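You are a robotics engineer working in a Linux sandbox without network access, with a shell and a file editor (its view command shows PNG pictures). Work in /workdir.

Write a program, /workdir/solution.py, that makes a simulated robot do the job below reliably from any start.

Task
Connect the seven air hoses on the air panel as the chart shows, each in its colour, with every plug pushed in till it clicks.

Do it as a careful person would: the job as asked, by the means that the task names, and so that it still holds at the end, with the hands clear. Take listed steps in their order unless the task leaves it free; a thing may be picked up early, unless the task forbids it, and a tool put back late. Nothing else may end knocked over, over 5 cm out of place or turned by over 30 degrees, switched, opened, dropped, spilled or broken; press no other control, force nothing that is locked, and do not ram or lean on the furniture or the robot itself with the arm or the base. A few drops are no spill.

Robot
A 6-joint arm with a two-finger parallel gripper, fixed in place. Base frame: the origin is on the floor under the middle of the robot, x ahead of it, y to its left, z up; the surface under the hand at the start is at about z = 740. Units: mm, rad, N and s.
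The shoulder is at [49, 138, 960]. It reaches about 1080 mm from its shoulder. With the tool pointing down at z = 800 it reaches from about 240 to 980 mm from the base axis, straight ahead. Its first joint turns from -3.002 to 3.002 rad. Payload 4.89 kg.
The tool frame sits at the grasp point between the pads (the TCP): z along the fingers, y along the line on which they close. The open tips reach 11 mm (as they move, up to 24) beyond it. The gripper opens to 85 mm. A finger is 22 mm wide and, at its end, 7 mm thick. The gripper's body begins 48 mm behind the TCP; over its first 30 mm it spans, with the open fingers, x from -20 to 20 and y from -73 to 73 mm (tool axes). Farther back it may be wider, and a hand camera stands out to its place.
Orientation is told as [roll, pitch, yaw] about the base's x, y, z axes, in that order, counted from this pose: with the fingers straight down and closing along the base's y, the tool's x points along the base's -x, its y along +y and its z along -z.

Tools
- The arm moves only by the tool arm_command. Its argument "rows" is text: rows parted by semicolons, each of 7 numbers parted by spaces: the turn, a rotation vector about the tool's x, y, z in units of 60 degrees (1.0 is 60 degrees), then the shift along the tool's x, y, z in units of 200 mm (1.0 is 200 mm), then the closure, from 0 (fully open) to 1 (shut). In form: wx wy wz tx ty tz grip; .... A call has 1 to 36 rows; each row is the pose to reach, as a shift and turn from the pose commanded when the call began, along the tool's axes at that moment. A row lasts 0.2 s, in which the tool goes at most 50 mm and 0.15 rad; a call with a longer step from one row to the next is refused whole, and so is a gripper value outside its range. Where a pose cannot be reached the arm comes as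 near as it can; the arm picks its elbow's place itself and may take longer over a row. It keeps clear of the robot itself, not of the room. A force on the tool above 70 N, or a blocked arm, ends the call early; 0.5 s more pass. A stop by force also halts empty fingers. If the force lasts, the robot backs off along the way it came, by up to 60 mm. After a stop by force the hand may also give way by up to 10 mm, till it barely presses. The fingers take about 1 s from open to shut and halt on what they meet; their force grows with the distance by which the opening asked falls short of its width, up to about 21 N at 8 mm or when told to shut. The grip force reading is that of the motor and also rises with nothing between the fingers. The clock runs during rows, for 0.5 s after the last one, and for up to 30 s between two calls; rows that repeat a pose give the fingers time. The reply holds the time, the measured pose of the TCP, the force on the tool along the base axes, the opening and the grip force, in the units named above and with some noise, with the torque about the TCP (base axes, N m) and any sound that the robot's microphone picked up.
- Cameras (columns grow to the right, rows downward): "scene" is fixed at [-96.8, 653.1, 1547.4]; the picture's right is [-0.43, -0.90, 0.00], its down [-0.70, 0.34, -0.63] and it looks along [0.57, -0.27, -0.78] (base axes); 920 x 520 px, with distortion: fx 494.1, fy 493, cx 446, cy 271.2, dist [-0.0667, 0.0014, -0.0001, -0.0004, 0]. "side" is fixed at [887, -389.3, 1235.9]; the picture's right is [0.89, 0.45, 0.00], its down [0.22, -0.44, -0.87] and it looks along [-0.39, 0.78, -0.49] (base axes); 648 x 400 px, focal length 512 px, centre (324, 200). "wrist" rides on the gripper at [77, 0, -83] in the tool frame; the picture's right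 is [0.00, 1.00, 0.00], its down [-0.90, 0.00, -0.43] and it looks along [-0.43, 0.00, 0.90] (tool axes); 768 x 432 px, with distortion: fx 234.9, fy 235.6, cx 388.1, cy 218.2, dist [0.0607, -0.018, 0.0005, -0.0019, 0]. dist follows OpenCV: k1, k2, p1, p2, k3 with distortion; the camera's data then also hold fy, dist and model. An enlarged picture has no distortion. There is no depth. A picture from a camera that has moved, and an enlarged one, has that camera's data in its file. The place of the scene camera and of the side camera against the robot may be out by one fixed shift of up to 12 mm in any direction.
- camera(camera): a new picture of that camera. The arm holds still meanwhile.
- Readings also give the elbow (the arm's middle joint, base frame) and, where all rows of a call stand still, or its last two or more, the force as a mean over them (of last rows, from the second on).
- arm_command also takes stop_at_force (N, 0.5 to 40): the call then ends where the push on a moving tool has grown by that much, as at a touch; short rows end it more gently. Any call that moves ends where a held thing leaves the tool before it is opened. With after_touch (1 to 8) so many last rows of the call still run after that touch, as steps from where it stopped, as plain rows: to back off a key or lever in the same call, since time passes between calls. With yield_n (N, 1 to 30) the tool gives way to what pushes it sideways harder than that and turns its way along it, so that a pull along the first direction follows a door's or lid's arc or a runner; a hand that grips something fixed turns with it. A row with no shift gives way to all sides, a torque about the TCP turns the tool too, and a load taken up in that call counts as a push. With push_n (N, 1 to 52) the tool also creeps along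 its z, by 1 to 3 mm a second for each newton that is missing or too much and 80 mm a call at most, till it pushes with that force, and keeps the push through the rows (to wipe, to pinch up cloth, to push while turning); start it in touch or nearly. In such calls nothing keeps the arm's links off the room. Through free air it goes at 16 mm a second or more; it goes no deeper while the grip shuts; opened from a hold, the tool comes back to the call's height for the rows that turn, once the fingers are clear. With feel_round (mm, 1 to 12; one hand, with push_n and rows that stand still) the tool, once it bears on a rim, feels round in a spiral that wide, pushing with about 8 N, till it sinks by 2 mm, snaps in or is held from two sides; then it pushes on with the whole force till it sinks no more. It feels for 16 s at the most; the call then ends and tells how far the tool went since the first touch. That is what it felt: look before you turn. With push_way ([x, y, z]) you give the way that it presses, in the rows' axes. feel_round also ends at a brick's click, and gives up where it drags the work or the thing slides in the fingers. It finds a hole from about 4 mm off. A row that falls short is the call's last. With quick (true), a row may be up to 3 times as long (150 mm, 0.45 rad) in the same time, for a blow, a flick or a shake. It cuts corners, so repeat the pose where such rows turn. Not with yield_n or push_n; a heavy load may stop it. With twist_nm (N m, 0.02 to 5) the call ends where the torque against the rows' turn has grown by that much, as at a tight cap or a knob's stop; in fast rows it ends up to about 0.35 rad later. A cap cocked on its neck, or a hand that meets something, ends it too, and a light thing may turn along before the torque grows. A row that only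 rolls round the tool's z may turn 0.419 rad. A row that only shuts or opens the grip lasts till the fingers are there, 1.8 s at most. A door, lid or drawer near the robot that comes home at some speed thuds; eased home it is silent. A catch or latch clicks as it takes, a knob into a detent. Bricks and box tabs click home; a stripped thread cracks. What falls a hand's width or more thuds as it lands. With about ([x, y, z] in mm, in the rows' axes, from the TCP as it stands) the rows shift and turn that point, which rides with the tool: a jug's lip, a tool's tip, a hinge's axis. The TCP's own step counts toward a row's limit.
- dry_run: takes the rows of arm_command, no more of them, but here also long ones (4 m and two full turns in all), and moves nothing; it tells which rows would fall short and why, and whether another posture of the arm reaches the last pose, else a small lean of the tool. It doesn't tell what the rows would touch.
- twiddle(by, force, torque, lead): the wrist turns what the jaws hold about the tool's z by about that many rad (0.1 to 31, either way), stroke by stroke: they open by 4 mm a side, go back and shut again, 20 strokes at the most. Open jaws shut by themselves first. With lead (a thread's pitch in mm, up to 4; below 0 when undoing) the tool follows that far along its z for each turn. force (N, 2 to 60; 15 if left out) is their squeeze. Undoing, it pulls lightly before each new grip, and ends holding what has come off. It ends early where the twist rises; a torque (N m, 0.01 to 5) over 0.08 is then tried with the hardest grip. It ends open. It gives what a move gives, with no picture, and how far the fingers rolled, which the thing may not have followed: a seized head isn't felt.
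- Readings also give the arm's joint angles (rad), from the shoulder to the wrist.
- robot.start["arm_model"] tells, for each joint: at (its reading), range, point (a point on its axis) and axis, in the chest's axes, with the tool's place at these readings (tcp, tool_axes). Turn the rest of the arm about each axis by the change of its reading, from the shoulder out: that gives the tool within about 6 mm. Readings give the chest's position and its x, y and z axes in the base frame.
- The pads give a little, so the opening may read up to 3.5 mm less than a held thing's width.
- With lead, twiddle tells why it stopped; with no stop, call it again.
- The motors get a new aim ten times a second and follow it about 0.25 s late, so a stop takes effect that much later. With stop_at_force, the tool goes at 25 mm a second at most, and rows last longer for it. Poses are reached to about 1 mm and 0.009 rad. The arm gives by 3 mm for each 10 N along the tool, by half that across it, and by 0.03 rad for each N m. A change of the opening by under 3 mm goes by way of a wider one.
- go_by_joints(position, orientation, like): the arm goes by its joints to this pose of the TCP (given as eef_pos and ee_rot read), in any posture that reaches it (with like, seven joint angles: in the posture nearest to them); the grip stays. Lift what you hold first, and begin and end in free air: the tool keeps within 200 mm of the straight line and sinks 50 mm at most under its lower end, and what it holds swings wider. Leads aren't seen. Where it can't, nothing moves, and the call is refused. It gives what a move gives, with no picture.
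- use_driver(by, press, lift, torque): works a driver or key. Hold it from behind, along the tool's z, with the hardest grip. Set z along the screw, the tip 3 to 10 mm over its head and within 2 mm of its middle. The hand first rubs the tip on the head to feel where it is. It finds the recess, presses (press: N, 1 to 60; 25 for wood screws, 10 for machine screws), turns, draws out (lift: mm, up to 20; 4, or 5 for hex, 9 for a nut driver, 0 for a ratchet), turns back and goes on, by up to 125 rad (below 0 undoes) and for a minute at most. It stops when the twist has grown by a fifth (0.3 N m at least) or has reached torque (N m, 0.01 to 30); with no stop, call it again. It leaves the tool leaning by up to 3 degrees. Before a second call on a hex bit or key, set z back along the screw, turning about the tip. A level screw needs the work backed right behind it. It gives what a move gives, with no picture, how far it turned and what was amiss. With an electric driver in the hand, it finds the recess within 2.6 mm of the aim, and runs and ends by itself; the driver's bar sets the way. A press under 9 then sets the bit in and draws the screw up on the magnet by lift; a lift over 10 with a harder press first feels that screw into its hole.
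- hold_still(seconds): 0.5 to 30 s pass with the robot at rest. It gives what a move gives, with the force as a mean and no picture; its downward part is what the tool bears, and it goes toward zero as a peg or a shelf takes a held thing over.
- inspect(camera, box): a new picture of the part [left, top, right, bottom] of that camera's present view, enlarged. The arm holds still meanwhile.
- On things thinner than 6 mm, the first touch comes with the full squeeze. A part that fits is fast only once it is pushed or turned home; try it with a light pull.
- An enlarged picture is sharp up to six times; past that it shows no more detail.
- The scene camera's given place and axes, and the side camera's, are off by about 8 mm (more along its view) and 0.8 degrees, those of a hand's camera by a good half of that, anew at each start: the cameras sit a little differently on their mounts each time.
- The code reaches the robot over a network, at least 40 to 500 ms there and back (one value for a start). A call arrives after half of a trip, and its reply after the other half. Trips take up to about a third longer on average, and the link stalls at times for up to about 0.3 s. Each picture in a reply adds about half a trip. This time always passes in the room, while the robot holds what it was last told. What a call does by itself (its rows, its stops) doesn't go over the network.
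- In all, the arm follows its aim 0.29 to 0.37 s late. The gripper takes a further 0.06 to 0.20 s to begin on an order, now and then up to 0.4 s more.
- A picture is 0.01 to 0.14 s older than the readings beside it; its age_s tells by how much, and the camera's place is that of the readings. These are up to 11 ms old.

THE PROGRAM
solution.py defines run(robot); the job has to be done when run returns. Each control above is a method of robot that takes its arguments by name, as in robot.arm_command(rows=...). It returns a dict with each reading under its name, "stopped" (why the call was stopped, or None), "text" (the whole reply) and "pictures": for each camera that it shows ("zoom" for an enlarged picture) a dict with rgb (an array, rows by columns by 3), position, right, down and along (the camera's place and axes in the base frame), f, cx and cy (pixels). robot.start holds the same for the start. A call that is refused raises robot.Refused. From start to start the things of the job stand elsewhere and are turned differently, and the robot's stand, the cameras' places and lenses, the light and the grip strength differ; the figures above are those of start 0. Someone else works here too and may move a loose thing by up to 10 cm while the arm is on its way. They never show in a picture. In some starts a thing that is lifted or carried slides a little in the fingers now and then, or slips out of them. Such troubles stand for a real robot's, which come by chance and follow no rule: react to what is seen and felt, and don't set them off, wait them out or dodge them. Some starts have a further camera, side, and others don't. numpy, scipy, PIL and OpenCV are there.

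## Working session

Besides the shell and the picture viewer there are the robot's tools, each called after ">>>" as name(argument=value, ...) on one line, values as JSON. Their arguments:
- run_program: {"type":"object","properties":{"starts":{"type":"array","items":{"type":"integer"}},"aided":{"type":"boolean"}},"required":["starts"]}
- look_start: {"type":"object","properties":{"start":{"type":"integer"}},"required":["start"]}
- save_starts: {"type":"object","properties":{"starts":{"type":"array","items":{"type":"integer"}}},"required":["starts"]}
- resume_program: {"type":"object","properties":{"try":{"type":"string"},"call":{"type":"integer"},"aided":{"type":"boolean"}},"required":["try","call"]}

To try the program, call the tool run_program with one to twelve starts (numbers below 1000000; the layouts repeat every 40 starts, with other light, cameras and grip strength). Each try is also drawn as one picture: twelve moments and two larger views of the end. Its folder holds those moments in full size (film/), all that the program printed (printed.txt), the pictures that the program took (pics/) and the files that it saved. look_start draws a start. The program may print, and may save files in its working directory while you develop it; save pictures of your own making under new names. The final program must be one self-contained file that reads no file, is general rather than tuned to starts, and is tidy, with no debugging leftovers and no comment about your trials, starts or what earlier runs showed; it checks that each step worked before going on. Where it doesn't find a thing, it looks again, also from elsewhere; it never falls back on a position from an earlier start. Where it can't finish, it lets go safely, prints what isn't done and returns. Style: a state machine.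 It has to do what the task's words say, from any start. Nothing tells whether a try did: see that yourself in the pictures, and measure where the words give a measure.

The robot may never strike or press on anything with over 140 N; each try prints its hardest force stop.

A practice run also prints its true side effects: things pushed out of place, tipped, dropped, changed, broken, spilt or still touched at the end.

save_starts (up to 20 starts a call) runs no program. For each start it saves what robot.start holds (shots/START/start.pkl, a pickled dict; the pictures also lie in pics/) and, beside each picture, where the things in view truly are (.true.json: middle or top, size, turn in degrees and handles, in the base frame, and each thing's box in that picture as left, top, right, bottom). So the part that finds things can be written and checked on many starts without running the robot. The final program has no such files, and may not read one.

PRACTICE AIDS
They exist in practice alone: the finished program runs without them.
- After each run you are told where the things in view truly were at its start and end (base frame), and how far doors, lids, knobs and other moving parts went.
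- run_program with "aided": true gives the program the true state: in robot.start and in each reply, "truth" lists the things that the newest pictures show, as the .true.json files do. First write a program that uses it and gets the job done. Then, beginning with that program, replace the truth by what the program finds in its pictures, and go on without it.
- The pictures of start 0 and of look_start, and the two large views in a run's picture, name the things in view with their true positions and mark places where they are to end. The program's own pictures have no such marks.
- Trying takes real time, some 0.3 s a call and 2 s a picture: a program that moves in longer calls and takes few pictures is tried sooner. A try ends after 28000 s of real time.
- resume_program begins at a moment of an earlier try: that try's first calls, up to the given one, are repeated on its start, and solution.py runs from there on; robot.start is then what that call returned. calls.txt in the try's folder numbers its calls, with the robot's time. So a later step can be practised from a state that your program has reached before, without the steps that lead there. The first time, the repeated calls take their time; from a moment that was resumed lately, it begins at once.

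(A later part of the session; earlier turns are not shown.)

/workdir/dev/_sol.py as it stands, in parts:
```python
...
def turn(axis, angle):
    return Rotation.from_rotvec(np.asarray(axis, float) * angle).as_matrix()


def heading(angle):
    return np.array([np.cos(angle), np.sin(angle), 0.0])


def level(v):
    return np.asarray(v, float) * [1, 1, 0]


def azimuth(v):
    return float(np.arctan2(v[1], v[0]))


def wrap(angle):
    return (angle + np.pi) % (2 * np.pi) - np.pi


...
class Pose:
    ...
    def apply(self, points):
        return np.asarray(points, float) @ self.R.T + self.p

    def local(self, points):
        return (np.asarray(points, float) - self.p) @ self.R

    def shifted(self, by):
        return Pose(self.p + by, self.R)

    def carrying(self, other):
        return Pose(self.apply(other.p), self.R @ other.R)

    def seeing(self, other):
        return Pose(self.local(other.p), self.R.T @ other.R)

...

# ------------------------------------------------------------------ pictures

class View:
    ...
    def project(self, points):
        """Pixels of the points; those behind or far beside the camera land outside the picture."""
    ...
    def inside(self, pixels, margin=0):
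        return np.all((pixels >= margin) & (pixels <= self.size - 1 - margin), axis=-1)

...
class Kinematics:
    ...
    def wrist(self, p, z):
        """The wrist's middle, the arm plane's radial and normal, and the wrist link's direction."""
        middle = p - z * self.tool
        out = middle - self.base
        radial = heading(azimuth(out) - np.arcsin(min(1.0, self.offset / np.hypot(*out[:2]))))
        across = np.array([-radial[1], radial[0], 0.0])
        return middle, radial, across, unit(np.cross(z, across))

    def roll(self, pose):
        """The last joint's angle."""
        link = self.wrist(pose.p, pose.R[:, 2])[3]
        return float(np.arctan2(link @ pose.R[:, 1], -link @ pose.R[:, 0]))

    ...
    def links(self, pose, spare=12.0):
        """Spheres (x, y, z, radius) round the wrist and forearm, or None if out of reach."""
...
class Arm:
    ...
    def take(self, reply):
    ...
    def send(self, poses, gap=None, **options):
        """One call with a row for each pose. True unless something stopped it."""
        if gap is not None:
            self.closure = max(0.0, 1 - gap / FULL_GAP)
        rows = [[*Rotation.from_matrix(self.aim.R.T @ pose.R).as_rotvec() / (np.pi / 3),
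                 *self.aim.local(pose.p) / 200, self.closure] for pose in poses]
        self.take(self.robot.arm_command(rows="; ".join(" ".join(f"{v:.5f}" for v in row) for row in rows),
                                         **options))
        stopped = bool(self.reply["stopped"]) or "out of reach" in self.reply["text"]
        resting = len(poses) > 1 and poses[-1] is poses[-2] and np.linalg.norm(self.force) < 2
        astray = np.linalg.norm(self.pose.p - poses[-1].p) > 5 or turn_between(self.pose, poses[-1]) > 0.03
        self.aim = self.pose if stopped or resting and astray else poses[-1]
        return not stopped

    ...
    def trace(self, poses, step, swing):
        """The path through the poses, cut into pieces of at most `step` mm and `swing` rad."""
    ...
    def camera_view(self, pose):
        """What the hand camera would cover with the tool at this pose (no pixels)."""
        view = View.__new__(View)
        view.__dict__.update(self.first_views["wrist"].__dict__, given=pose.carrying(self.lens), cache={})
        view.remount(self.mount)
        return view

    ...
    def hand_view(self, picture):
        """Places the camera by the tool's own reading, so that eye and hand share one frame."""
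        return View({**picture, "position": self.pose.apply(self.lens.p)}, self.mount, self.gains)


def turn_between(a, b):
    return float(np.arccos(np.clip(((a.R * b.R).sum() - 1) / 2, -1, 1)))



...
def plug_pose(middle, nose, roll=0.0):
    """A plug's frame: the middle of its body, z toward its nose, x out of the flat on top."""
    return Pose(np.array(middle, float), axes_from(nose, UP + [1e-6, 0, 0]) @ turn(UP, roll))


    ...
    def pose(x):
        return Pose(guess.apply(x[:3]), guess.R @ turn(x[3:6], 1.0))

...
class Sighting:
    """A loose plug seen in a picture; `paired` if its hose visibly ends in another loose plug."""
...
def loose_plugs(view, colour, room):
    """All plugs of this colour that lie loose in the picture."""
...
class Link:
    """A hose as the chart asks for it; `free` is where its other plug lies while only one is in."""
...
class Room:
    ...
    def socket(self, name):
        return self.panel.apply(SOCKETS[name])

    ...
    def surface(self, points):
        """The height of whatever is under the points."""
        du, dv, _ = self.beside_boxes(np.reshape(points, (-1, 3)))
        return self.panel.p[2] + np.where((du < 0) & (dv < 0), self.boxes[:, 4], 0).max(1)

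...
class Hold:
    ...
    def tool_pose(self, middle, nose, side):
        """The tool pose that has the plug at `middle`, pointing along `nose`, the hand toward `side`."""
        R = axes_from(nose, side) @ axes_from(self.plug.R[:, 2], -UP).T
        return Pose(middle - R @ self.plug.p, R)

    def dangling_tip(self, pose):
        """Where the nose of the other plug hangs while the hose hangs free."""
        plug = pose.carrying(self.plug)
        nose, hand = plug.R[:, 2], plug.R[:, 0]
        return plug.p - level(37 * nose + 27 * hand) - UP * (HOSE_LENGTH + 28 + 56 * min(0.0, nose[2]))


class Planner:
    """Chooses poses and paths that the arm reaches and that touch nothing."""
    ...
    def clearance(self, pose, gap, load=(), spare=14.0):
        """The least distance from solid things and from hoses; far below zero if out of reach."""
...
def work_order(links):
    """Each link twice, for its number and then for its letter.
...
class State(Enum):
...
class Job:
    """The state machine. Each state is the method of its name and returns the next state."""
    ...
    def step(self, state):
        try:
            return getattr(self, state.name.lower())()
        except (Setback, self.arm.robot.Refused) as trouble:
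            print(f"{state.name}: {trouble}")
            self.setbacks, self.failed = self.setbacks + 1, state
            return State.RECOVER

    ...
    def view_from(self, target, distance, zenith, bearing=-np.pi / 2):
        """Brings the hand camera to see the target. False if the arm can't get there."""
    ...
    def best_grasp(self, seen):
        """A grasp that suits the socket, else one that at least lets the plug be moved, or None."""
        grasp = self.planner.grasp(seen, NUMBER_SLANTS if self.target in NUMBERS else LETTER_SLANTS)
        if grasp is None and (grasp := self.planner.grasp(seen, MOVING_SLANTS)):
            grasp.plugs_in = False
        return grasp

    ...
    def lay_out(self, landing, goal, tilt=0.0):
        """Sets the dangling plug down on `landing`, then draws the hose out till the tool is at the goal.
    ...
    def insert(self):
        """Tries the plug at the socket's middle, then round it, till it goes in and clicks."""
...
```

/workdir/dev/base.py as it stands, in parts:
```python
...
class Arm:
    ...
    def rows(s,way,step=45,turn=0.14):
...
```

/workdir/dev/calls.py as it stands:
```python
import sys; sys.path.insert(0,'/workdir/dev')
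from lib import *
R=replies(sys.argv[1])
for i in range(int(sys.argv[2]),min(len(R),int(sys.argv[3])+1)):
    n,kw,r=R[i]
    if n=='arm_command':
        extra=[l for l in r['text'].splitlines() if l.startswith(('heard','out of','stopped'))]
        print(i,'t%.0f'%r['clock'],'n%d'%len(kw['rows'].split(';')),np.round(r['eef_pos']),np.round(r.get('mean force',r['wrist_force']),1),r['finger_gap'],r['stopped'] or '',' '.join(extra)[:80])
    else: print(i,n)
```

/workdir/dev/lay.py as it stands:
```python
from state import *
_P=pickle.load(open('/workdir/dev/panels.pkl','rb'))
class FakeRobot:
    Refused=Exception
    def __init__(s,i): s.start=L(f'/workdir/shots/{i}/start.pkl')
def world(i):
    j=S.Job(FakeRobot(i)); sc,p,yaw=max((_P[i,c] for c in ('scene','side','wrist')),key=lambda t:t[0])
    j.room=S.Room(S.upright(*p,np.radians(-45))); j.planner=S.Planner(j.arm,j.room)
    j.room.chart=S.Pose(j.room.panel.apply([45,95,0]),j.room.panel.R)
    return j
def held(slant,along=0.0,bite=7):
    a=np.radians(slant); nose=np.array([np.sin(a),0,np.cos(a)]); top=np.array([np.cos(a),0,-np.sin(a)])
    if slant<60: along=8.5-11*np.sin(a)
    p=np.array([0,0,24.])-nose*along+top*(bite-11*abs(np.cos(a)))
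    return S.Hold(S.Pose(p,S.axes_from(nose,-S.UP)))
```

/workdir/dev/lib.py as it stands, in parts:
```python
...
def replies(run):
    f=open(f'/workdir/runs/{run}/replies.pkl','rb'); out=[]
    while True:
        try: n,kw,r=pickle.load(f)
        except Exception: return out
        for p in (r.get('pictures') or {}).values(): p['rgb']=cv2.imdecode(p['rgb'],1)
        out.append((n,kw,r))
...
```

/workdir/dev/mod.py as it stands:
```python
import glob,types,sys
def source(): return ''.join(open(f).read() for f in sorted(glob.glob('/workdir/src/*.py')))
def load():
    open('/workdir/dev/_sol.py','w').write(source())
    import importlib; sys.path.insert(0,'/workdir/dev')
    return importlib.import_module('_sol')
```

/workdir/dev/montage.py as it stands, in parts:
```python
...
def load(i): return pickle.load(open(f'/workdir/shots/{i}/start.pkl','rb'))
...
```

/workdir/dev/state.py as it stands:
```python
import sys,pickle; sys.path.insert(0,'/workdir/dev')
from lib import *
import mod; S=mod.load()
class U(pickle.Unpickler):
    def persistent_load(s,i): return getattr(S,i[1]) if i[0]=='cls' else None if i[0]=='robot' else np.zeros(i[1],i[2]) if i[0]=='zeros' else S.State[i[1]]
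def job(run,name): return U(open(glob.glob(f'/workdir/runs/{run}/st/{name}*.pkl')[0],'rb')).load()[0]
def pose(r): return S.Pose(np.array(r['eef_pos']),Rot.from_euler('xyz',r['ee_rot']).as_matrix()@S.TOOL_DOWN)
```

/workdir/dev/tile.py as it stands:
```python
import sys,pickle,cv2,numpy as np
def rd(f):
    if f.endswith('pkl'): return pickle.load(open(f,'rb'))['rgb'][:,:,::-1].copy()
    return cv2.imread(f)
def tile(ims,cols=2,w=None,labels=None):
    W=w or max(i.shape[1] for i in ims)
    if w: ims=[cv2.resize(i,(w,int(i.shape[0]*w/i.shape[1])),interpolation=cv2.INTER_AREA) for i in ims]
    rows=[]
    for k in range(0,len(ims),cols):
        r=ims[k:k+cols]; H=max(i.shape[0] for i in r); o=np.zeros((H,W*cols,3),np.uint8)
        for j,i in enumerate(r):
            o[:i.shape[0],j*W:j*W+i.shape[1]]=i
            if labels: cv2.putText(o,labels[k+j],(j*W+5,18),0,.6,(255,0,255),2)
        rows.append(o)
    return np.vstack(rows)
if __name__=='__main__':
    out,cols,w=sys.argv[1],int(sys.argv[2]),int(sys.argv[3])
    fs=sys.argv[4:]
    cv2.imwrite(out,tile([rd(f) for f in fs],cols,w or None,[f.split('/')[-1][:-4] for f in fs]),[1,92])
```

View /workdir/view/a.jpg

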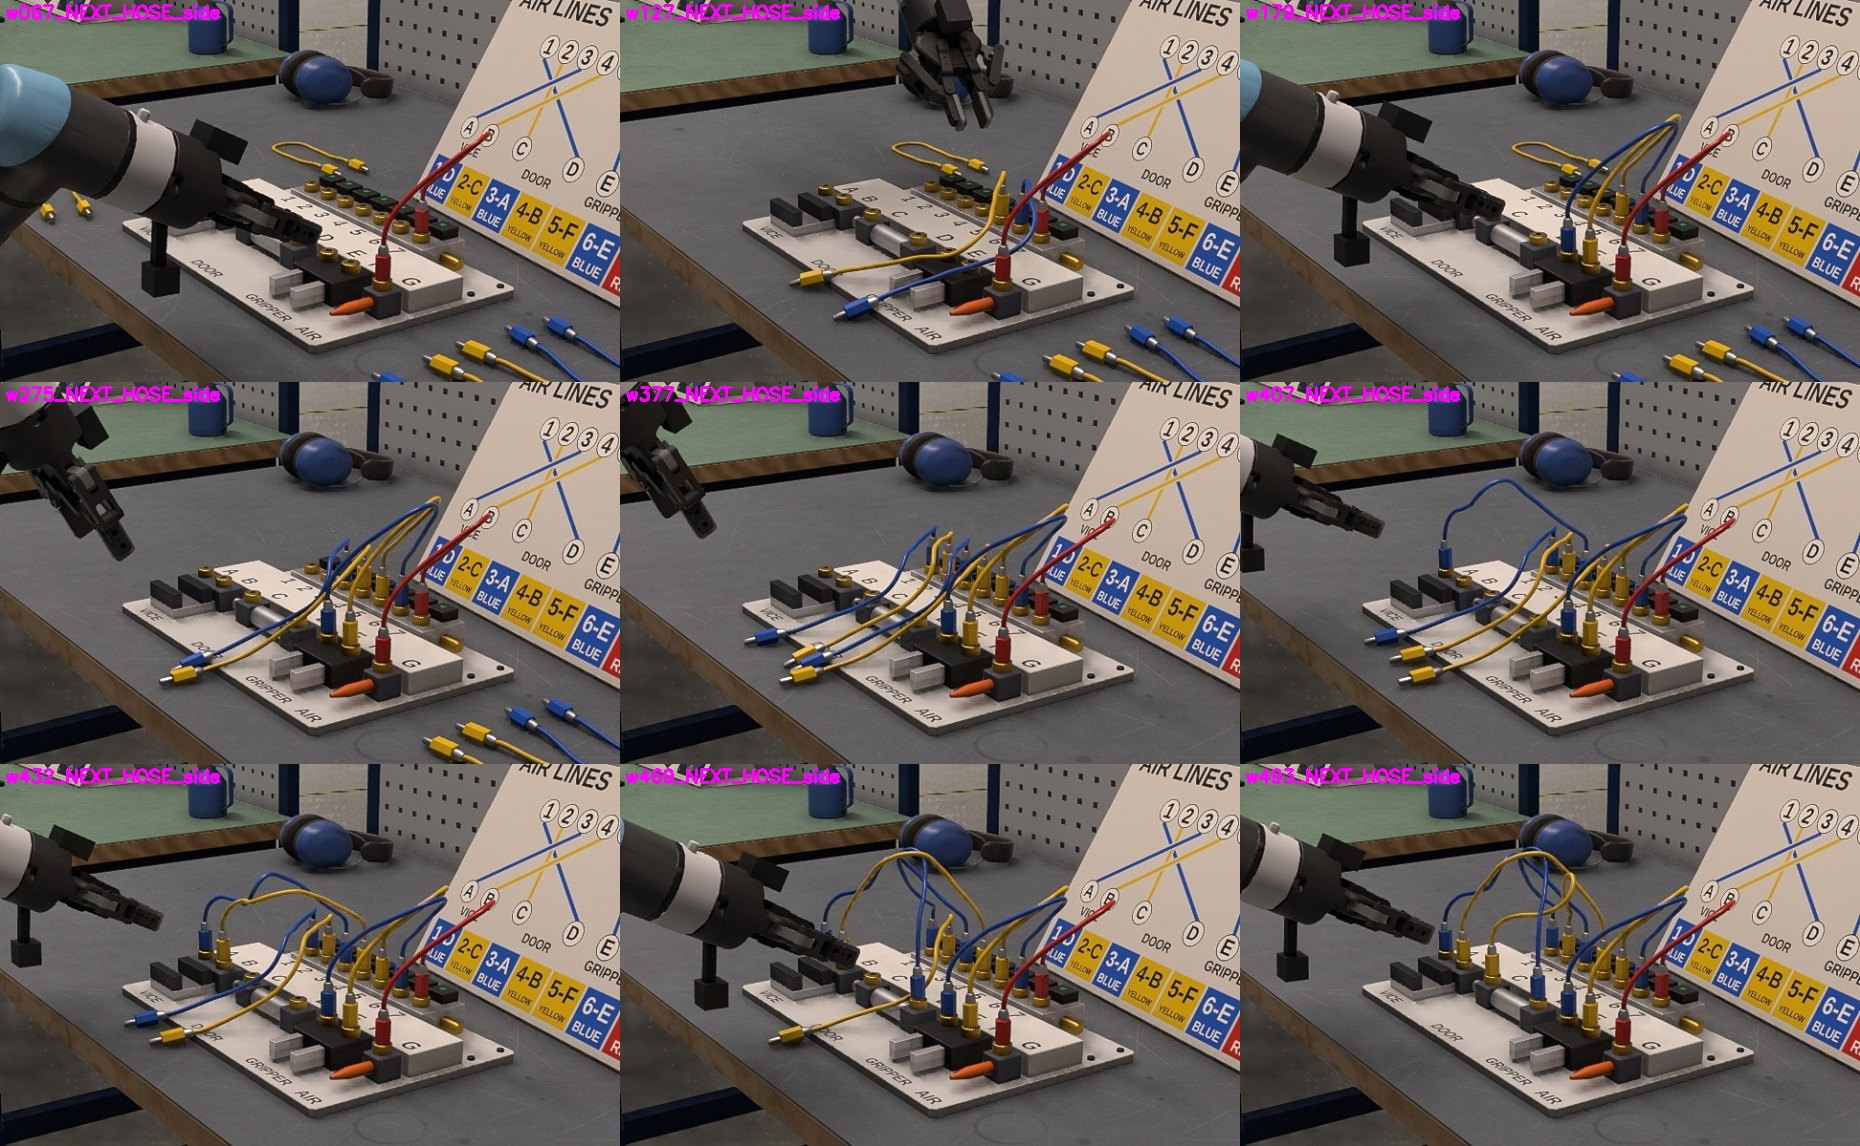

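```bash
cd /workdir; cp -r src /tmp/src_G1; ls runs/018_start0/st | tr '\n' ' '; cat > /tmp/t5.py <<'E'
from state import *
R=replies('018_start0')
j=job('018_start0','082_SEARCH')
def view(i,j):
    n,kw,r=R[i]; k=i
    while R[k][0]!='arm_command': k-=1
    j.arm.take(R[k][2]); j.arm.aim=j.arm.pose
    return j.arm.hand_view(list(r['pictures'].values())[0])
ims=[]
for i in range(82,88):
    if R[i][0]=='inspect' and R[i][1]['camera']=='wrist':
        v=view(i,j); ims.append(v.rgb[:,:,::-1].copy())
        for s in S.loose_plugs(v,'blue',j.room):
            g=j.best_grasp(s); print(i,j.room.panel.local(s.plug.p),round(np.degrees(S.azimuth(s.plug.R[:,2]@j.room.panel.R))),s.match,g and (g.cost,g.plugs_in))
j=job('018_start0','226_SEARCH')
print([(i,R[i][0]) for i in range(224,len(R))])
for i in list(range(44,51))+list(range(192,199)):
    if R[i][0]=='inspect' and R[i][1]['camera']=='wrist':
        v=view(i,j); ims.append(v.rgb[:,:,::-1].copy()); print(i)
for k,im in enumerate(ims): cv2.imwrite(f'/tmp/im{k}.jpg',im)
print(j.room.panel.p, j.room.panel.local([49,138,740]))
E
dev/py /tmp/t5.py; python3 dev/tile.py view/a.jpg 2 768 /tmp/im?.jpg
```

```text
018_NEXT_HOSE.pkl 018_SEARCH.pkl 020_SIGHT.pkl 029_CARRY.pkl 033_INSERT.pkl 045_NEXT_HOSE.pkl 045_SIGHT.pkl 050_RECOVER.pkl 050_SEARCH.pkl 052_SIGHT.pkl 063_CARRY.pkl 065_INSERT.pkl 082_NEXT_HOSE.pkl 082_SEARCH.pkl 085_SIGHT.pkl 094_CARRY.pkl 097_MOVE_HOSE.pkl 097_RECOVER.pkl 099_RECOVER.pkl 104_SEARCH.pkl 107_SIGHT.pkl 116_CARRY.pkl 120_INSERT.pkl 135_NEXT_HOSE.pkl 135_SEARCH.pkl 137_SIGHT.pkl 146_CARRY.pkl 150_INSERT.pkl 162_NEXT_HOSE.pkl 162_SIGHT.pkl 172_CARRY.pkl 174_INSERT.pkl 196_NEXT_HOSE.pkl 196_SIGHT.pkl 198_RECOVER.pkl 198_SEARCH.pkl 201_SIGHT.pkl 212_CARRY.pkl 214_INSERT.pkl 226_NEXT_HOSE.pkl 226_SEARCH.pkl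 228_RECOVER.pkl 85 [ 263.42 -236.88    6.98] 177 0.9642857142857143 (np.float64(1.600000000000002), True)
85 [ 265.39 -193.22    6.99] 177 0.9107142857142857 (np.float64(1.6000000000000008), True)
85 [-312.63  -40.38    7.02] 53 0.9444444444444444 (np.float64(2.505405044555664), True)
85 [-263.41  -83.07    6.98] 45 1.0 (np.float64(1.779376319050789), True)
85 [294.55  -2.89   6.99] 173 0.8245614035087719 (np.float64(5.338275051116945), True)
87 [ 263.79 -236.88    7.  ] 178 0.9552238805970149 (np.float64(1.9502691984176643), True)
87 [ 265.99 -192.82    6.98] 177 0.8823529411764706 (np.float64(3.5021985530853277), True)
[(224, 'arm_command'), (225, 'inspect'), (226, 'inspect'), (227, 'inspect'), (228, 'inspect')]
48
[556.62 415.53 740.16] [-164.34 -554.7    -0.16]
```

View /workdir/view/a.jpg

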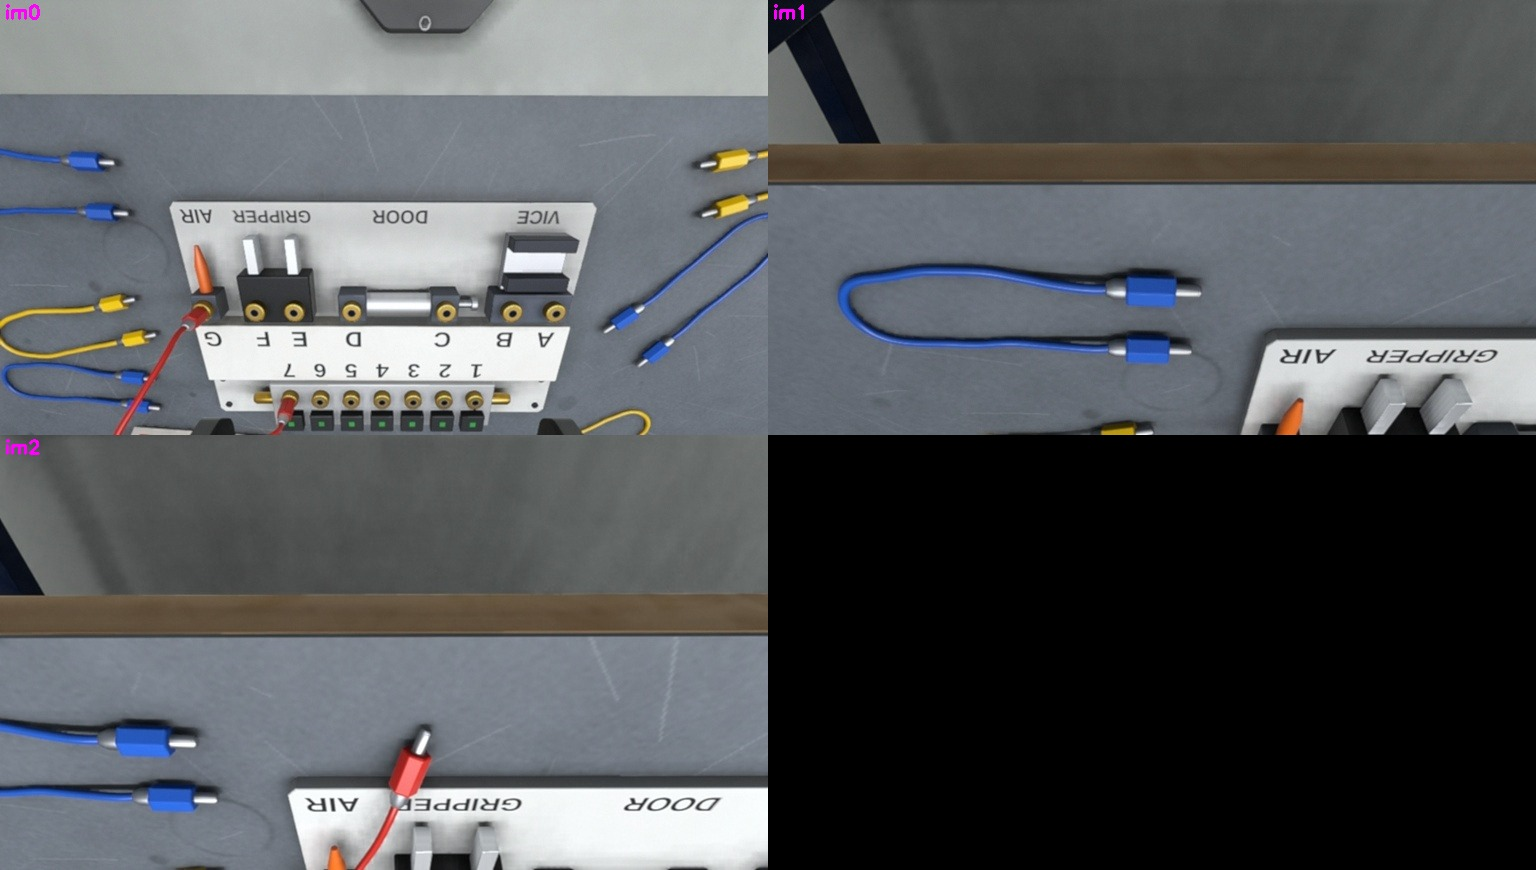

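```bash
cd /workdir; cat > dev/reh.py <<'E'
"""offline kinematic rehearsal: reh.py first last [seed] [wild]"""
from lay import *
import time,io,contextlib
UP=S.UP
class World:
    class Refused(Exception): pass
    def __init__(s,i,seed,wild):
        s.start=L(f'/workdir/shots/{i}/start.pkl'); s.rng=rng=np.random.default_rng(seed*100+i); s.job=j=S.Job(s); w=world(i)
        j.room=w.room; j.planner=S.Planner(j.arm,j.room); P=s.P=j.room.panel
        j.room.chart=S.Pose(P.apply([rng.uniform(40,130),rng.uniform(85,115),0]),P.R)
        s.aim=j.arm.aim; s.gap=85.; s.t=0; s.held=None; s.notes=[]; s.plugs=[]; s.seated={}
        for c,u,v,yaw in (('yellow',-295,-238,0),('red',-295,-150,0),('blue',-275,-65,0),('yellow',-250,105,0),('blue',280,-215,180),('yellow',290,-115,180),('blue',290,-15,180)):
            m=np.array([u+rng.uniform(-20,20),v+rng.uniform(-8,8),7]); a=np.radians(yaw+rng.uniform(-15,15))
            if wild and rng.random()<0.3:
                m2=m+S.heading(rng.uniform(0,7))*100
                if m2[1]>-235 and abs(m2[0])>250: m=m2; a+=rng.uniform(-wild,wild)
            pair=[dict(c=c,pose=S.plug_pose(P.apply(m+S.heading(a+np.pi/2)*22*k),P.R@S.heading(a))) for k in (-1,1)]
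            pair[0]['o'],pair[1]['o']=pair[1],pair[0]; s.plugs+=pair
    def arm_command(s,rows,**kw):
        base=s.aim; j=s.job; text=''; prev=base
        for row in rows.split(';'):
            r=np.array(row.split(),float); p=S.Pose(base.apply(r[3:6]*200),base.R@S.turn(r[:3],np.pi/3))
            if np.linalg.norm(p.p-prev.p)>50.01 or S.turn_between(p,prev)>0.1501: raise s.Refused('step')
            prev=p; s.t+=0.2; c=j.planner.clearance(p,s.gap,spare=0)[0]
            if c<-3: s.notes.append((s.state,'reach' if c<-500 else 'hit'))
        s.aim=p; s.t+=1; want=85*(1-r[6])
        if want<5 and not s.held:
            tip=p.apply([0,0,22]); near=min(s.plugs,key=lambda q:np.linalg.norm(q['pose'].p-tip))
            if np.linalg.norm(near['pose'].p-tip)<12: s.held=near; s.inhand=p.seeing(near['pose']); s.z0=p.p[2]; s.zmax=0
        if s.held:
            h=s.held; h['pose']=p.carrying(s.inhand); tip=h['pose'].apply([0,0,25]); s.zmax=max(s.zmax,p.p[2]-s.z0)
            for n in S.SOCKETS:
                d=tip-j.room.socket(n)
                if np.hypot(*d[:2])<2 and d[2]<-10 and 'in' not in h: text='heard: snap'; h['in']=n
            if want>20:
                s.held=None; o=h['o']
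                if 'in' not in h: h['pose']=S.plug_pose(np.r_[h['pose'].p[:2],j.room.surface(h['pose'].p)[0]+7],S.level(h['pose'].R[:,2]))
                if 'in' not in o:
                    if 'in' in h: o['pose']=S.plug_pose(j.link.free+P_(s,[s.rng.uniform(-25,15),s.rng.uniform(0,20),10]),s.P.R@(S.heading(np.radians(s.rng.uniform(-125,-90)))-UP*s.rng.uniform(0,0.4)))
                    else: o['pose']=S.plug_pose(h['pose'].p-h['pose'].R[:,2]*300,-h['pose'].R[:,2])
        s.gap=16. if s.held else want
        return dict(eef_pos=p.p,ee_rot=Rot.from_matrix(p.R@S.TOOL_DOWN).as_euler('xyz'),finger_gap=s.gap,wrist_force=[0,0,0],text=text,stopped=None,clock=s.t)
def P_(s,v): return s.P.R@np.array(v,float)
def rehearse(i,seed,wild,verbose=False):
    w=World(i,seed,wild); j=w.job
    def picture(points=None,margin=0):
        v=j.arm.camera_view(j.arm.pose); v.cache={c:np.zeros((432,768),np.float32) for c in S.COLOURS}; v.box=None if points is None else (np.reshape(points,(-1,3)),margin); return v
    def loose(view,colour,room):
        pts,m=view.box; c=pts.mean(0); r=np.linalg.norm(pts-c,axis=1).max()+m
        return [S.Sighting(q['pose'],view,1.0,'in' not in q['o']) for q in w.plugs if q['c']==colour and 'in' not in q and np.linalg.norm(q['pose'].p-c)<1.3*r and view.inside(view.project(q['pose'].p),10)]
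    j.arm.picture=picture; S.loose_plugs=loose; S.locate_plug=lambda first,view,colour,room: S.Sighting(first.plug,view,1.0)
    S.socket_state=lambda view,room,name,*a: any(q.get('in')==name for q in w.plugs)
    j.room.links=[S.Link(*t) for t in (('1','D','blue'),('2','C','yellow'),('3','A','blue'),('4','B','yellow'),('5','F','yellow'),('6','E','blue'),('7','G','red'))]
    j.waiting=S.work_order(j.room.links); state=S.State.NEXT_HOSE; out=io.StringIO(); t=time.time(); moves=0; w.state='view'; n=0
    j.view_from(w.P.apply([50,200,110]),430,0.78)
    with contextlib.redirect_stdout(out):
        while state is not S.State.DONE and n<400:
            w.state=f'{state.name}{j.link and j.link.number}'; moves+=state is S.State.MOVE_HOSE; n+=1
            if verbose: print(w.state,w.P.local(j.arm.aim.p).round())
            new=j.step(state)
            if new is S.State.RECOVER: print('  ^',w.state,w.P.local(j.arm.aim.p).round())
            state=new
    lines=[l for l in out.getvalue().splitlines() if 'press' not in l]
    print(i,w.P.local([49,138,0])[:2].round(),len(j.room.plugged),'t%.0f cpu%.0f moves%d'%(w.t,time.time()-t,moves),sorted(set(w.notes)),*(lines if verbose else [l[:48] for l in lines[:6]]),sep='\n' if verbose else ' ',flush=True)
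    return w
if __name__=='__main__':
    a=[float(x) for x in sys.argv[1:]]+[0,0]
    for i in range(int(a[0]),int(a[1])): rehearse(i,int(a[2]),a[3],a[1]-a[0]==1)
E
cat dev/py; cat > dev/reh.sh <<'E'
#!/bin/bash
export OMP_NUM_THREADS=1 OPENBLAS_NUM_THREADS=1
cd /workdir; dev/py dev/reh.py 0 20 $1 $2 > /tmp/r1.txt 2>&1 & sleep 1; dev/py dev/reh.py 20 40 $1 $2 > /tmp/r2.txt 2>&1; wait; cat /tmp/r1.txt /tmp/r2.txt
E
chmod +x dev/reh.sh; time dev/reh.sh 0 0 | cut -c1-260
```

```text
#!/bin/bash
PYTHONPATH=/workdir/dev:$PYTHONPATH python3 "$@"
0 [-167. -554.] 6 t277 cpu213 moves0 [('FINISH2', 'reach'), ('RELEASE5', 'reach'), ('RELEASE6', 'reach'), ('SEARCH6', 'reach')] SIGHT: the plug is not where it was expected   ^ SIGHT6 [ 124. -210.  120.] SEARCH: no yellow plug was found that the hand c   ^ SEA
1 [-318. -600.] 14 t692 cpu6 moves1 [('SEARCH4', 'reach')] SIGHT: the plug is not where it was expected   ^ SIGHT4 [-168. -210.  120.] SIGHT: the plug is not where it was expected   ^ SIGHT1 [-126. -210.  120.]
2 [-213. -595.] 14 t709 cpu7 moves1 [('FINISH2', 'reach'), ('RELEASE2', 'reach'), ('RELEASE4', 'reach')] SIGHT: the plug is not where it was expected   ^ SIGHT4 [-168. -210.  120.] SIGHT: the plug is not where it was expected   ^ SIGHT1 [-126. -210.  120.] SEA
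3 [-227. -671.] 14 t684 cpu6 moves1 []
4 [-306. -607.] 14 t732 cpu7 moves2 []
5 [-317. -724.] 14 t781 cpu8 moves3 []
6 [-223. -752.] 10 t1904 cpu37 moves41 [('LET_GO2', 'reach')] MOVE_HOSE: there is no clear way   ^ MOVE_HOSE4 [-233.  -65.  413.] MOVE_HOSE: there is no clear way   ^ MOVE_HOSE2 [273. -87. 413.] MOVE_HOSE: there is no clear way   ^ MOVE_HOSE2 [273. -87. 413.]
7 [-248. -592.] 14 t704 cpu8 moves1 [('FINISH2', 'reach'), ('RELEASE2', 'reach'), ('RELEASE3', 'reach'), ('RELEASE4', 'reach'), ('SEARCH1', 'reach'), ('SEARCH4', 'reach')] SIGHT: the plug is not where it was expected   ^ SIGHT4 [-168. -210.  120.] SEARCH: no y
8 [-196. -620.] 14 t641 cpu5 moves0 []
9 [-356. -561.] 11 t624 cpu58 moves2 [('FINISH2', 'reach'), ('RELEASE3', 'reach')] SIGHT: the plug is not where it was expected   ^ SIGHT4 [-168. -210.  120.] SEARCH: no yellow plug was found that the hand c   ^ SEARCH4 [-168. -210.  120.] SEARCH: no yellow pl
10 [-359. -678.] 14 t736 cpu6 moves2 []
11 [-309. -652.] 14 t732 cpu6 moves2 []
12 [-243. -600.] 14 t689 cpu6 moves1 [('RELEASE4', 'reach'), ('SEARCH1', 'reach')] SIGHT: the plug is not where it was expected   ^ SIGHT4 [-168. -210.  120.] SIGHT: the plug is not where it was expected   ^ SIGHT1 [-126. -210.  120.]
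13 [-161. -650.] 14 t683 cpu6 moves1 []
14 [-203. -662.] 14 t684 cpu5 moves1 []
15 [-358. -602.] 14 t734 cpu6 moves2 []
16 [-223. -547.] 9 t1193 cpu59 moves16 [('FINISH2', 'reach'), ('LET_GO1', 'hit'), ('LET_GO3', 'hit'), ('RELEASE4', 'reach'), ('RELEASE6', 'reach')] CARRY: there is no clear way   ^ CARRY4 [ 292. -104.  411.] CARRY: there is no clear way   ^ CARRY3 [ 313. -184.
17 [-261. -694.] 14 t685 cpu5 moves1 []
18 [-217. -729.] 14 t773 cpu7 moves3 []
19 [-299. -728.] 14 t768 cpu6 moves3 []
20 [-317. -600.] 14 t691 cpu7 moves1 [('SEARCH4', 'reach')] SIGHT: the plug is not where it was expected   ^ SIGHT4 [-168. -210.  120.] SIGHT: the plug is not where it was expected   ^ SIGHT1 [-126. -210.  120.]
21 [-310. -655.] 14 t732 cpu6 moves2 []
22 [-276. -712.] 14 t767 cpu7 moves3 []
23 [-158. -763.] 8 t2645 cpu51 moves56 [('LET_GO2', 'hit'), ('LET_GO4', 'hit')] MOVE_HOSE: there is no clear way   ^ MOVE_HOSE4 [-241.   67.  407.] MOVE_HOSE: there is no clear way   ^ MOVE_HOSE4 [-243.   68.  405.] MOVE_HOSE: there is no clear way   ^ MOVE_HO
24 [-302. -752.] 14 t767 cpu7 moves3 []
25 [-282. -615.] 14 t687 cpu6 moves1 []
26 [-241. -606.] 14 t689 cpu7 moves1 [] SIGHT: the plug is not where it was expected   ^ SIGHT4 [-168. -210.  120.] SIGHT: the plug is not where it was expected   ^ SIGHT1 [-126. -210.  120.]
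27 [-203. -622.] 14 t640 cpu5 moves0 []
28 [-261. -604.] 14 t642 cpu6 moves0 [] SIGHT: the plug is not where it was expected   ^ SIGHT4 [-168. -210.  120.] SIGHT: the plug is not where it was expected   ^ SIGHT1 [-126. -210.  120.]
29 [-154. -784.] 10 t1925 cpu27 moves21 [('LET_GO4', 'hit')] MOVE_HOSE: there is no clear way   ^ MOVE_HOSE4 [ 283. -146.  407.] SEARCH: no yellow plug was found that the hand c   ^ SEARCH2 [ 500. -195.  281.] SEARCH: no yellow plug was found that the hand c  
30 [-222. -724.] 14 t770 cpu7 moves3 []
31 [-210. -662.] 14 t721 cpu6 moves2 []
32 [-391. -675.] 14 t777 cpu7 moves3 []
33 [-317. -664.] 14 t730 cpu6 moves2 []
34 [-153. -627.] 14 t678 cpu5 moves1 []
35 [-385. -696.] 14 t733 cpu7 moves2 []
36 [-351. -613.] 14 t734 cpu6 moves2 []
37 [-307. -576.] 11 t578 cpu60 moves1 [('FINISH2', 'reach'), ('RELEASE3', 'reach')] SIGHT: the plug is not where it was expected   ^ SIGHT4 [-168. -210.  120.] SEARCH: no yellow plug was found that the hand c   ^ SEARCH4 [-168. -210.  120.] SEARCH: no yellow p
38 [-206. -549.] 9 t1020 cpu81 moves13 [('CARRY2', 'reach'), ('FINISH2', 'reach'), ('LET_GO1', 'hit'), ('LET_GO3', 'hit'), ('RELEASE3', 'reach'), ('RELEASE6', 'reach'), ('SEARCH4', 'reach')] CARRY: there is no clear way   ^ CARRY4 [ 298. -103.  411.] MOVE_HOSE
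39 [-164. -655.] 14 t675 cpu5 moves1 []
real	7m49.836s
user	13m5.070s
sys	0m0.992s
```

```bash
cd /workdir; cat > dev/why.py <<'E'
from reh import *
def why(k,pose):
    middle, radial, across, link = k.wrist(pose.p, pose.R[:, 2]); second = middle - link * k.link; first = second - across * k.offset
    out, rise = (first - k.base) @ radial, first[2] - k.base[2]; span = np.hypot(out, rise)
    if span>k.upper+k.fore: return 'far %.0f'%span
    bend = np.arccos(np.clip((span ** 2 - k.upper ** 2 - k.fore ** 2) / (2 * k.upper * k.fore),-1,1))
    lift = np.arctan2(out, rise) - np.arctan2(k.fore * np.sin(bend), k.upper + k.fore * np.cos(bend))
    pitch = lift + bend - np.arctan2(-link[2], link @ radial)
    return '%s out %.0f span %.0f zc %.2f lift %.2f bend %.2f pitch %.2f roll %.2f'%('ok ' if k.links(pose,3) is not None else 'BAD',out,span,pose.R[:,2]@across,lift,bend,S.wrap(pitch-1.8)+1.8,k.roll(pose))
E
cat > /tmp/t6.py <<'E'
from why import *
j=world(0); k=j.arm.kinematics; print(k.limits,k.upper,k.fore,k.offset,k.link,k.tool)
for i,l in ((0,'E'),(9,'A'),(16,'B')):
  j=world(i); k=j.arm.kinematics
  for sl in (61,48):
    h=held(sl); p=h.tool_pose(j.room.socket(l)+UP*12,-UP,S.heading(j.room.panel.yaw-np.pi/2))
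    for d in (0,50,100): print(i,l,sl,d,why(k,p.shifted(-p.R[:,2]*d)))
j=job('018_start0','097_RECOVER'); k=j.arm.kinematics; rec=[]
j.travel=lambda g,**k: rec.append(g); j.go=lambda *p,**k: 0
j.lay_out(j.link.free,j.hold.tool_pose(j.room.socket('6')+UP*39,-UP,j.side),np.radians(50))
for p in j.arm.trace([j.arm.aim,rec[0]],60,0.4): print(j.room.panel.local(p.p).round(),(p.R[:,2]@j.room.panel.R).round(2),why(k,p),np.round(j.room.panel.local(j.hold.dangling_tip(p))))
E
dev/py /tmp/t6.py; python3 dev/calls.py 018_start0 190 196
```

```text
[[-1.66  1.95]
 [ 0.03  2.86]
 [-1.15  4.76]
 [-3.05  3.05]] 425.03657728508153 392.0140557382802 134.00608 100.01048942195573 242.00997
0 E 61 0 ok  out 249 span 272 zc 0.66 lift 0.87 bend 2.47 pitch 4.21 roll -0.51
0 E 61 50 ok  out 201 span 216 zc 0.72 lift 0.80 bend 2.61 pitch 4.20 roll -0.62
0 E 61 100 BAD out 149 span 157 zc 0.79 lift 0.70 bend 2.76 pitch 4.13 roll -0.79
0 E 48 0 ok  out 267 span 271 zc 0.52 lift 0.63 bend 2.47 pitch 3.76 roll -0.59
0 E 48 50 ok  out 228 span 228 zc 0.56 lift 0.46 bend 2.58 pitch 3.67 roll -0.66
0 E 48 100 ok  out 188 span 191 zc 0.61 lift 0.25 bend 2.68 pitch 3.49 roll -0.77
9 A 61 0 ok  out 238 span 264 zc 0.55 lift 0.90 bend 2.49 pitch 4.33 roll -0.38
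9 A 61 50 ok  out 187 span 207 zc 0.62 lift 0.85 bend 2.64 pitch 4.39 roll -0.46
9 A 61 100 BAD out 133 span 145 zc 0.71 lift 0.81 bend 2.79 pitch 4.42 roll -0.59
9 A 48 0 ok  out 257 span 262 zc 0.43 lift 0.64 bend 2.49 pitch 3.87 roll -0.45
9 A 48 50 ok  out 216 span 216 zc 0.47 lift 0.49 bend 2.61 pitch 3.81 roll -0.51
9 A 48 100 BAD out 173 span 174 zc 0.53 lift 0.28 bend 2.72 pitch 3.67 roll -0.59
16 B 61 0 ok  out 216 span 247 zc 0.37 lift 0.94 bend 2.53 pitch 4.49 roll -0.22
16 B 61 50 BAD out 165 span 190 zc 0.43 lift 0.92 bend 2.68 pitch 4.60 roll -0.27
16 B 61 100 BAD out 108 span 128 zc 0.52 lift 0.97 bend 2.84 pitch 4.77 roll -0.35
16 B 48 0 ok  out 235 span 242 zc 0.28 lift 0.67 bend 2.55 pitch 4.01 roll -0.27
16 B 48 50 ok  out 193 span 195 zc 0.32 lift 0.52 bend 2.67 pitch 3.97 roll -0.31
16 B 48 100 BAD out 150 span 150 zc 0.36 lift 0.32 bend 2.78 pitch 3.87 roll -0.36
[ 280. -237.  410.] [-0.71  0.03 -0.71] ok  out 560 span 704 zc 0.34 lift 0.41 bend 1.06 pitch 0.75 roll 0.37 [ 300. -238.   64.]
[ 227. -233.  395.] [-0.43  0.21 -0.88] ok  out 418 span 591 zc 0.39 lift 0.06 bend 1.53 pitch 1.28 roll 0.66 [ 259. -238.   61.]
[ 174. -230.  379.] [-0.09  0.36 -0.93] ok  out 293 span 472 zc 0.35 lift -0.23 bend 1.91 pitch 1.82 roll 0.94 [ 215. -237.   57.]
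[ 120. -226.  363.] [ 0.26  0.46 -0.85] BAD out 213 span 365 zc 0.14 lift -0.40 bend 2.22 pitch 2.36 roll 1.23 [ 167. -237.   51.]
[  67. -222.  348.] [ 0.58  0.5  -0.65] ok  out 202 span 292 zc -0.33 lift -0.34 bend 2.41 pitch 2.89 roll 1.52 [ 113. -240.   40.]
190 t339 n3 [556. 238. 813.] [-2.3  0.7 16. ] 14.0  
191 t340 n3 [556. 237. 810.] [-2.7  0.1 14. ] 14.0  heard: snap
192 t341 n1 [555. 237. 810.] [-0.3 -0.4  3.3] 14.0  
193 t342 n2 [556. 238. 809.] [ 0.  -0.3  0.6] 24.0  
194 t345 n8 [495. 174. 856.] [-0.2 -0.7 -0.7] 24.0  
195 inspect
196 inspect
```

```bash
cd /workdir; python3 - <<'E'
import json,glob,collections
c=collections.Counter()
for f in glob.glob('shots/*/pics/*.true.json'):
    d=json.load(open(f))
    for t in d['things']: c[t['name']]+=1
print(c, d.keys())
E
cat runs/018_start35/calls.txt | head -5; python3 - <<'E'
import sys; sys.path.insert(0,'/workdir/dev')
from lib import *
import collections,re
c=collections.Counter()
for run in ('018_start35','018_start0'):
    for n,kw,r in replies(run):
        for l in r.get('text','').splitlines():
            if not re.match(r'(clock|eef_pos|ee_rot|wrist_force|torque|finger|joint|elbow|chest|mean)',l): c[re.sub(r'[\d.]+','#',l)[:150]]+=1
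for k,v in c.most_common(20): print(v,k)
E
```

```text
Counter({'yellow hose plug': 720, 'blue hose plug': 480, 'blue air hose': 360, 'yellow air hose': 360}) dict_keys(['time_s', 'things'])
1 4.4 s arm_command
2 4.8 s camera
3 7.6 s arm_command
4 7.9 s inspect
5 10.7 s arm_command
148 # times; it has an f, cx and cy of its own
20 heard: snap
2 taken
1 stopped in row #: the force on the tool changed by as much as was asked; the commanded pose now lies on the row's line, as far along as the tool got
1 heard: thud, thud, thud, thud
```

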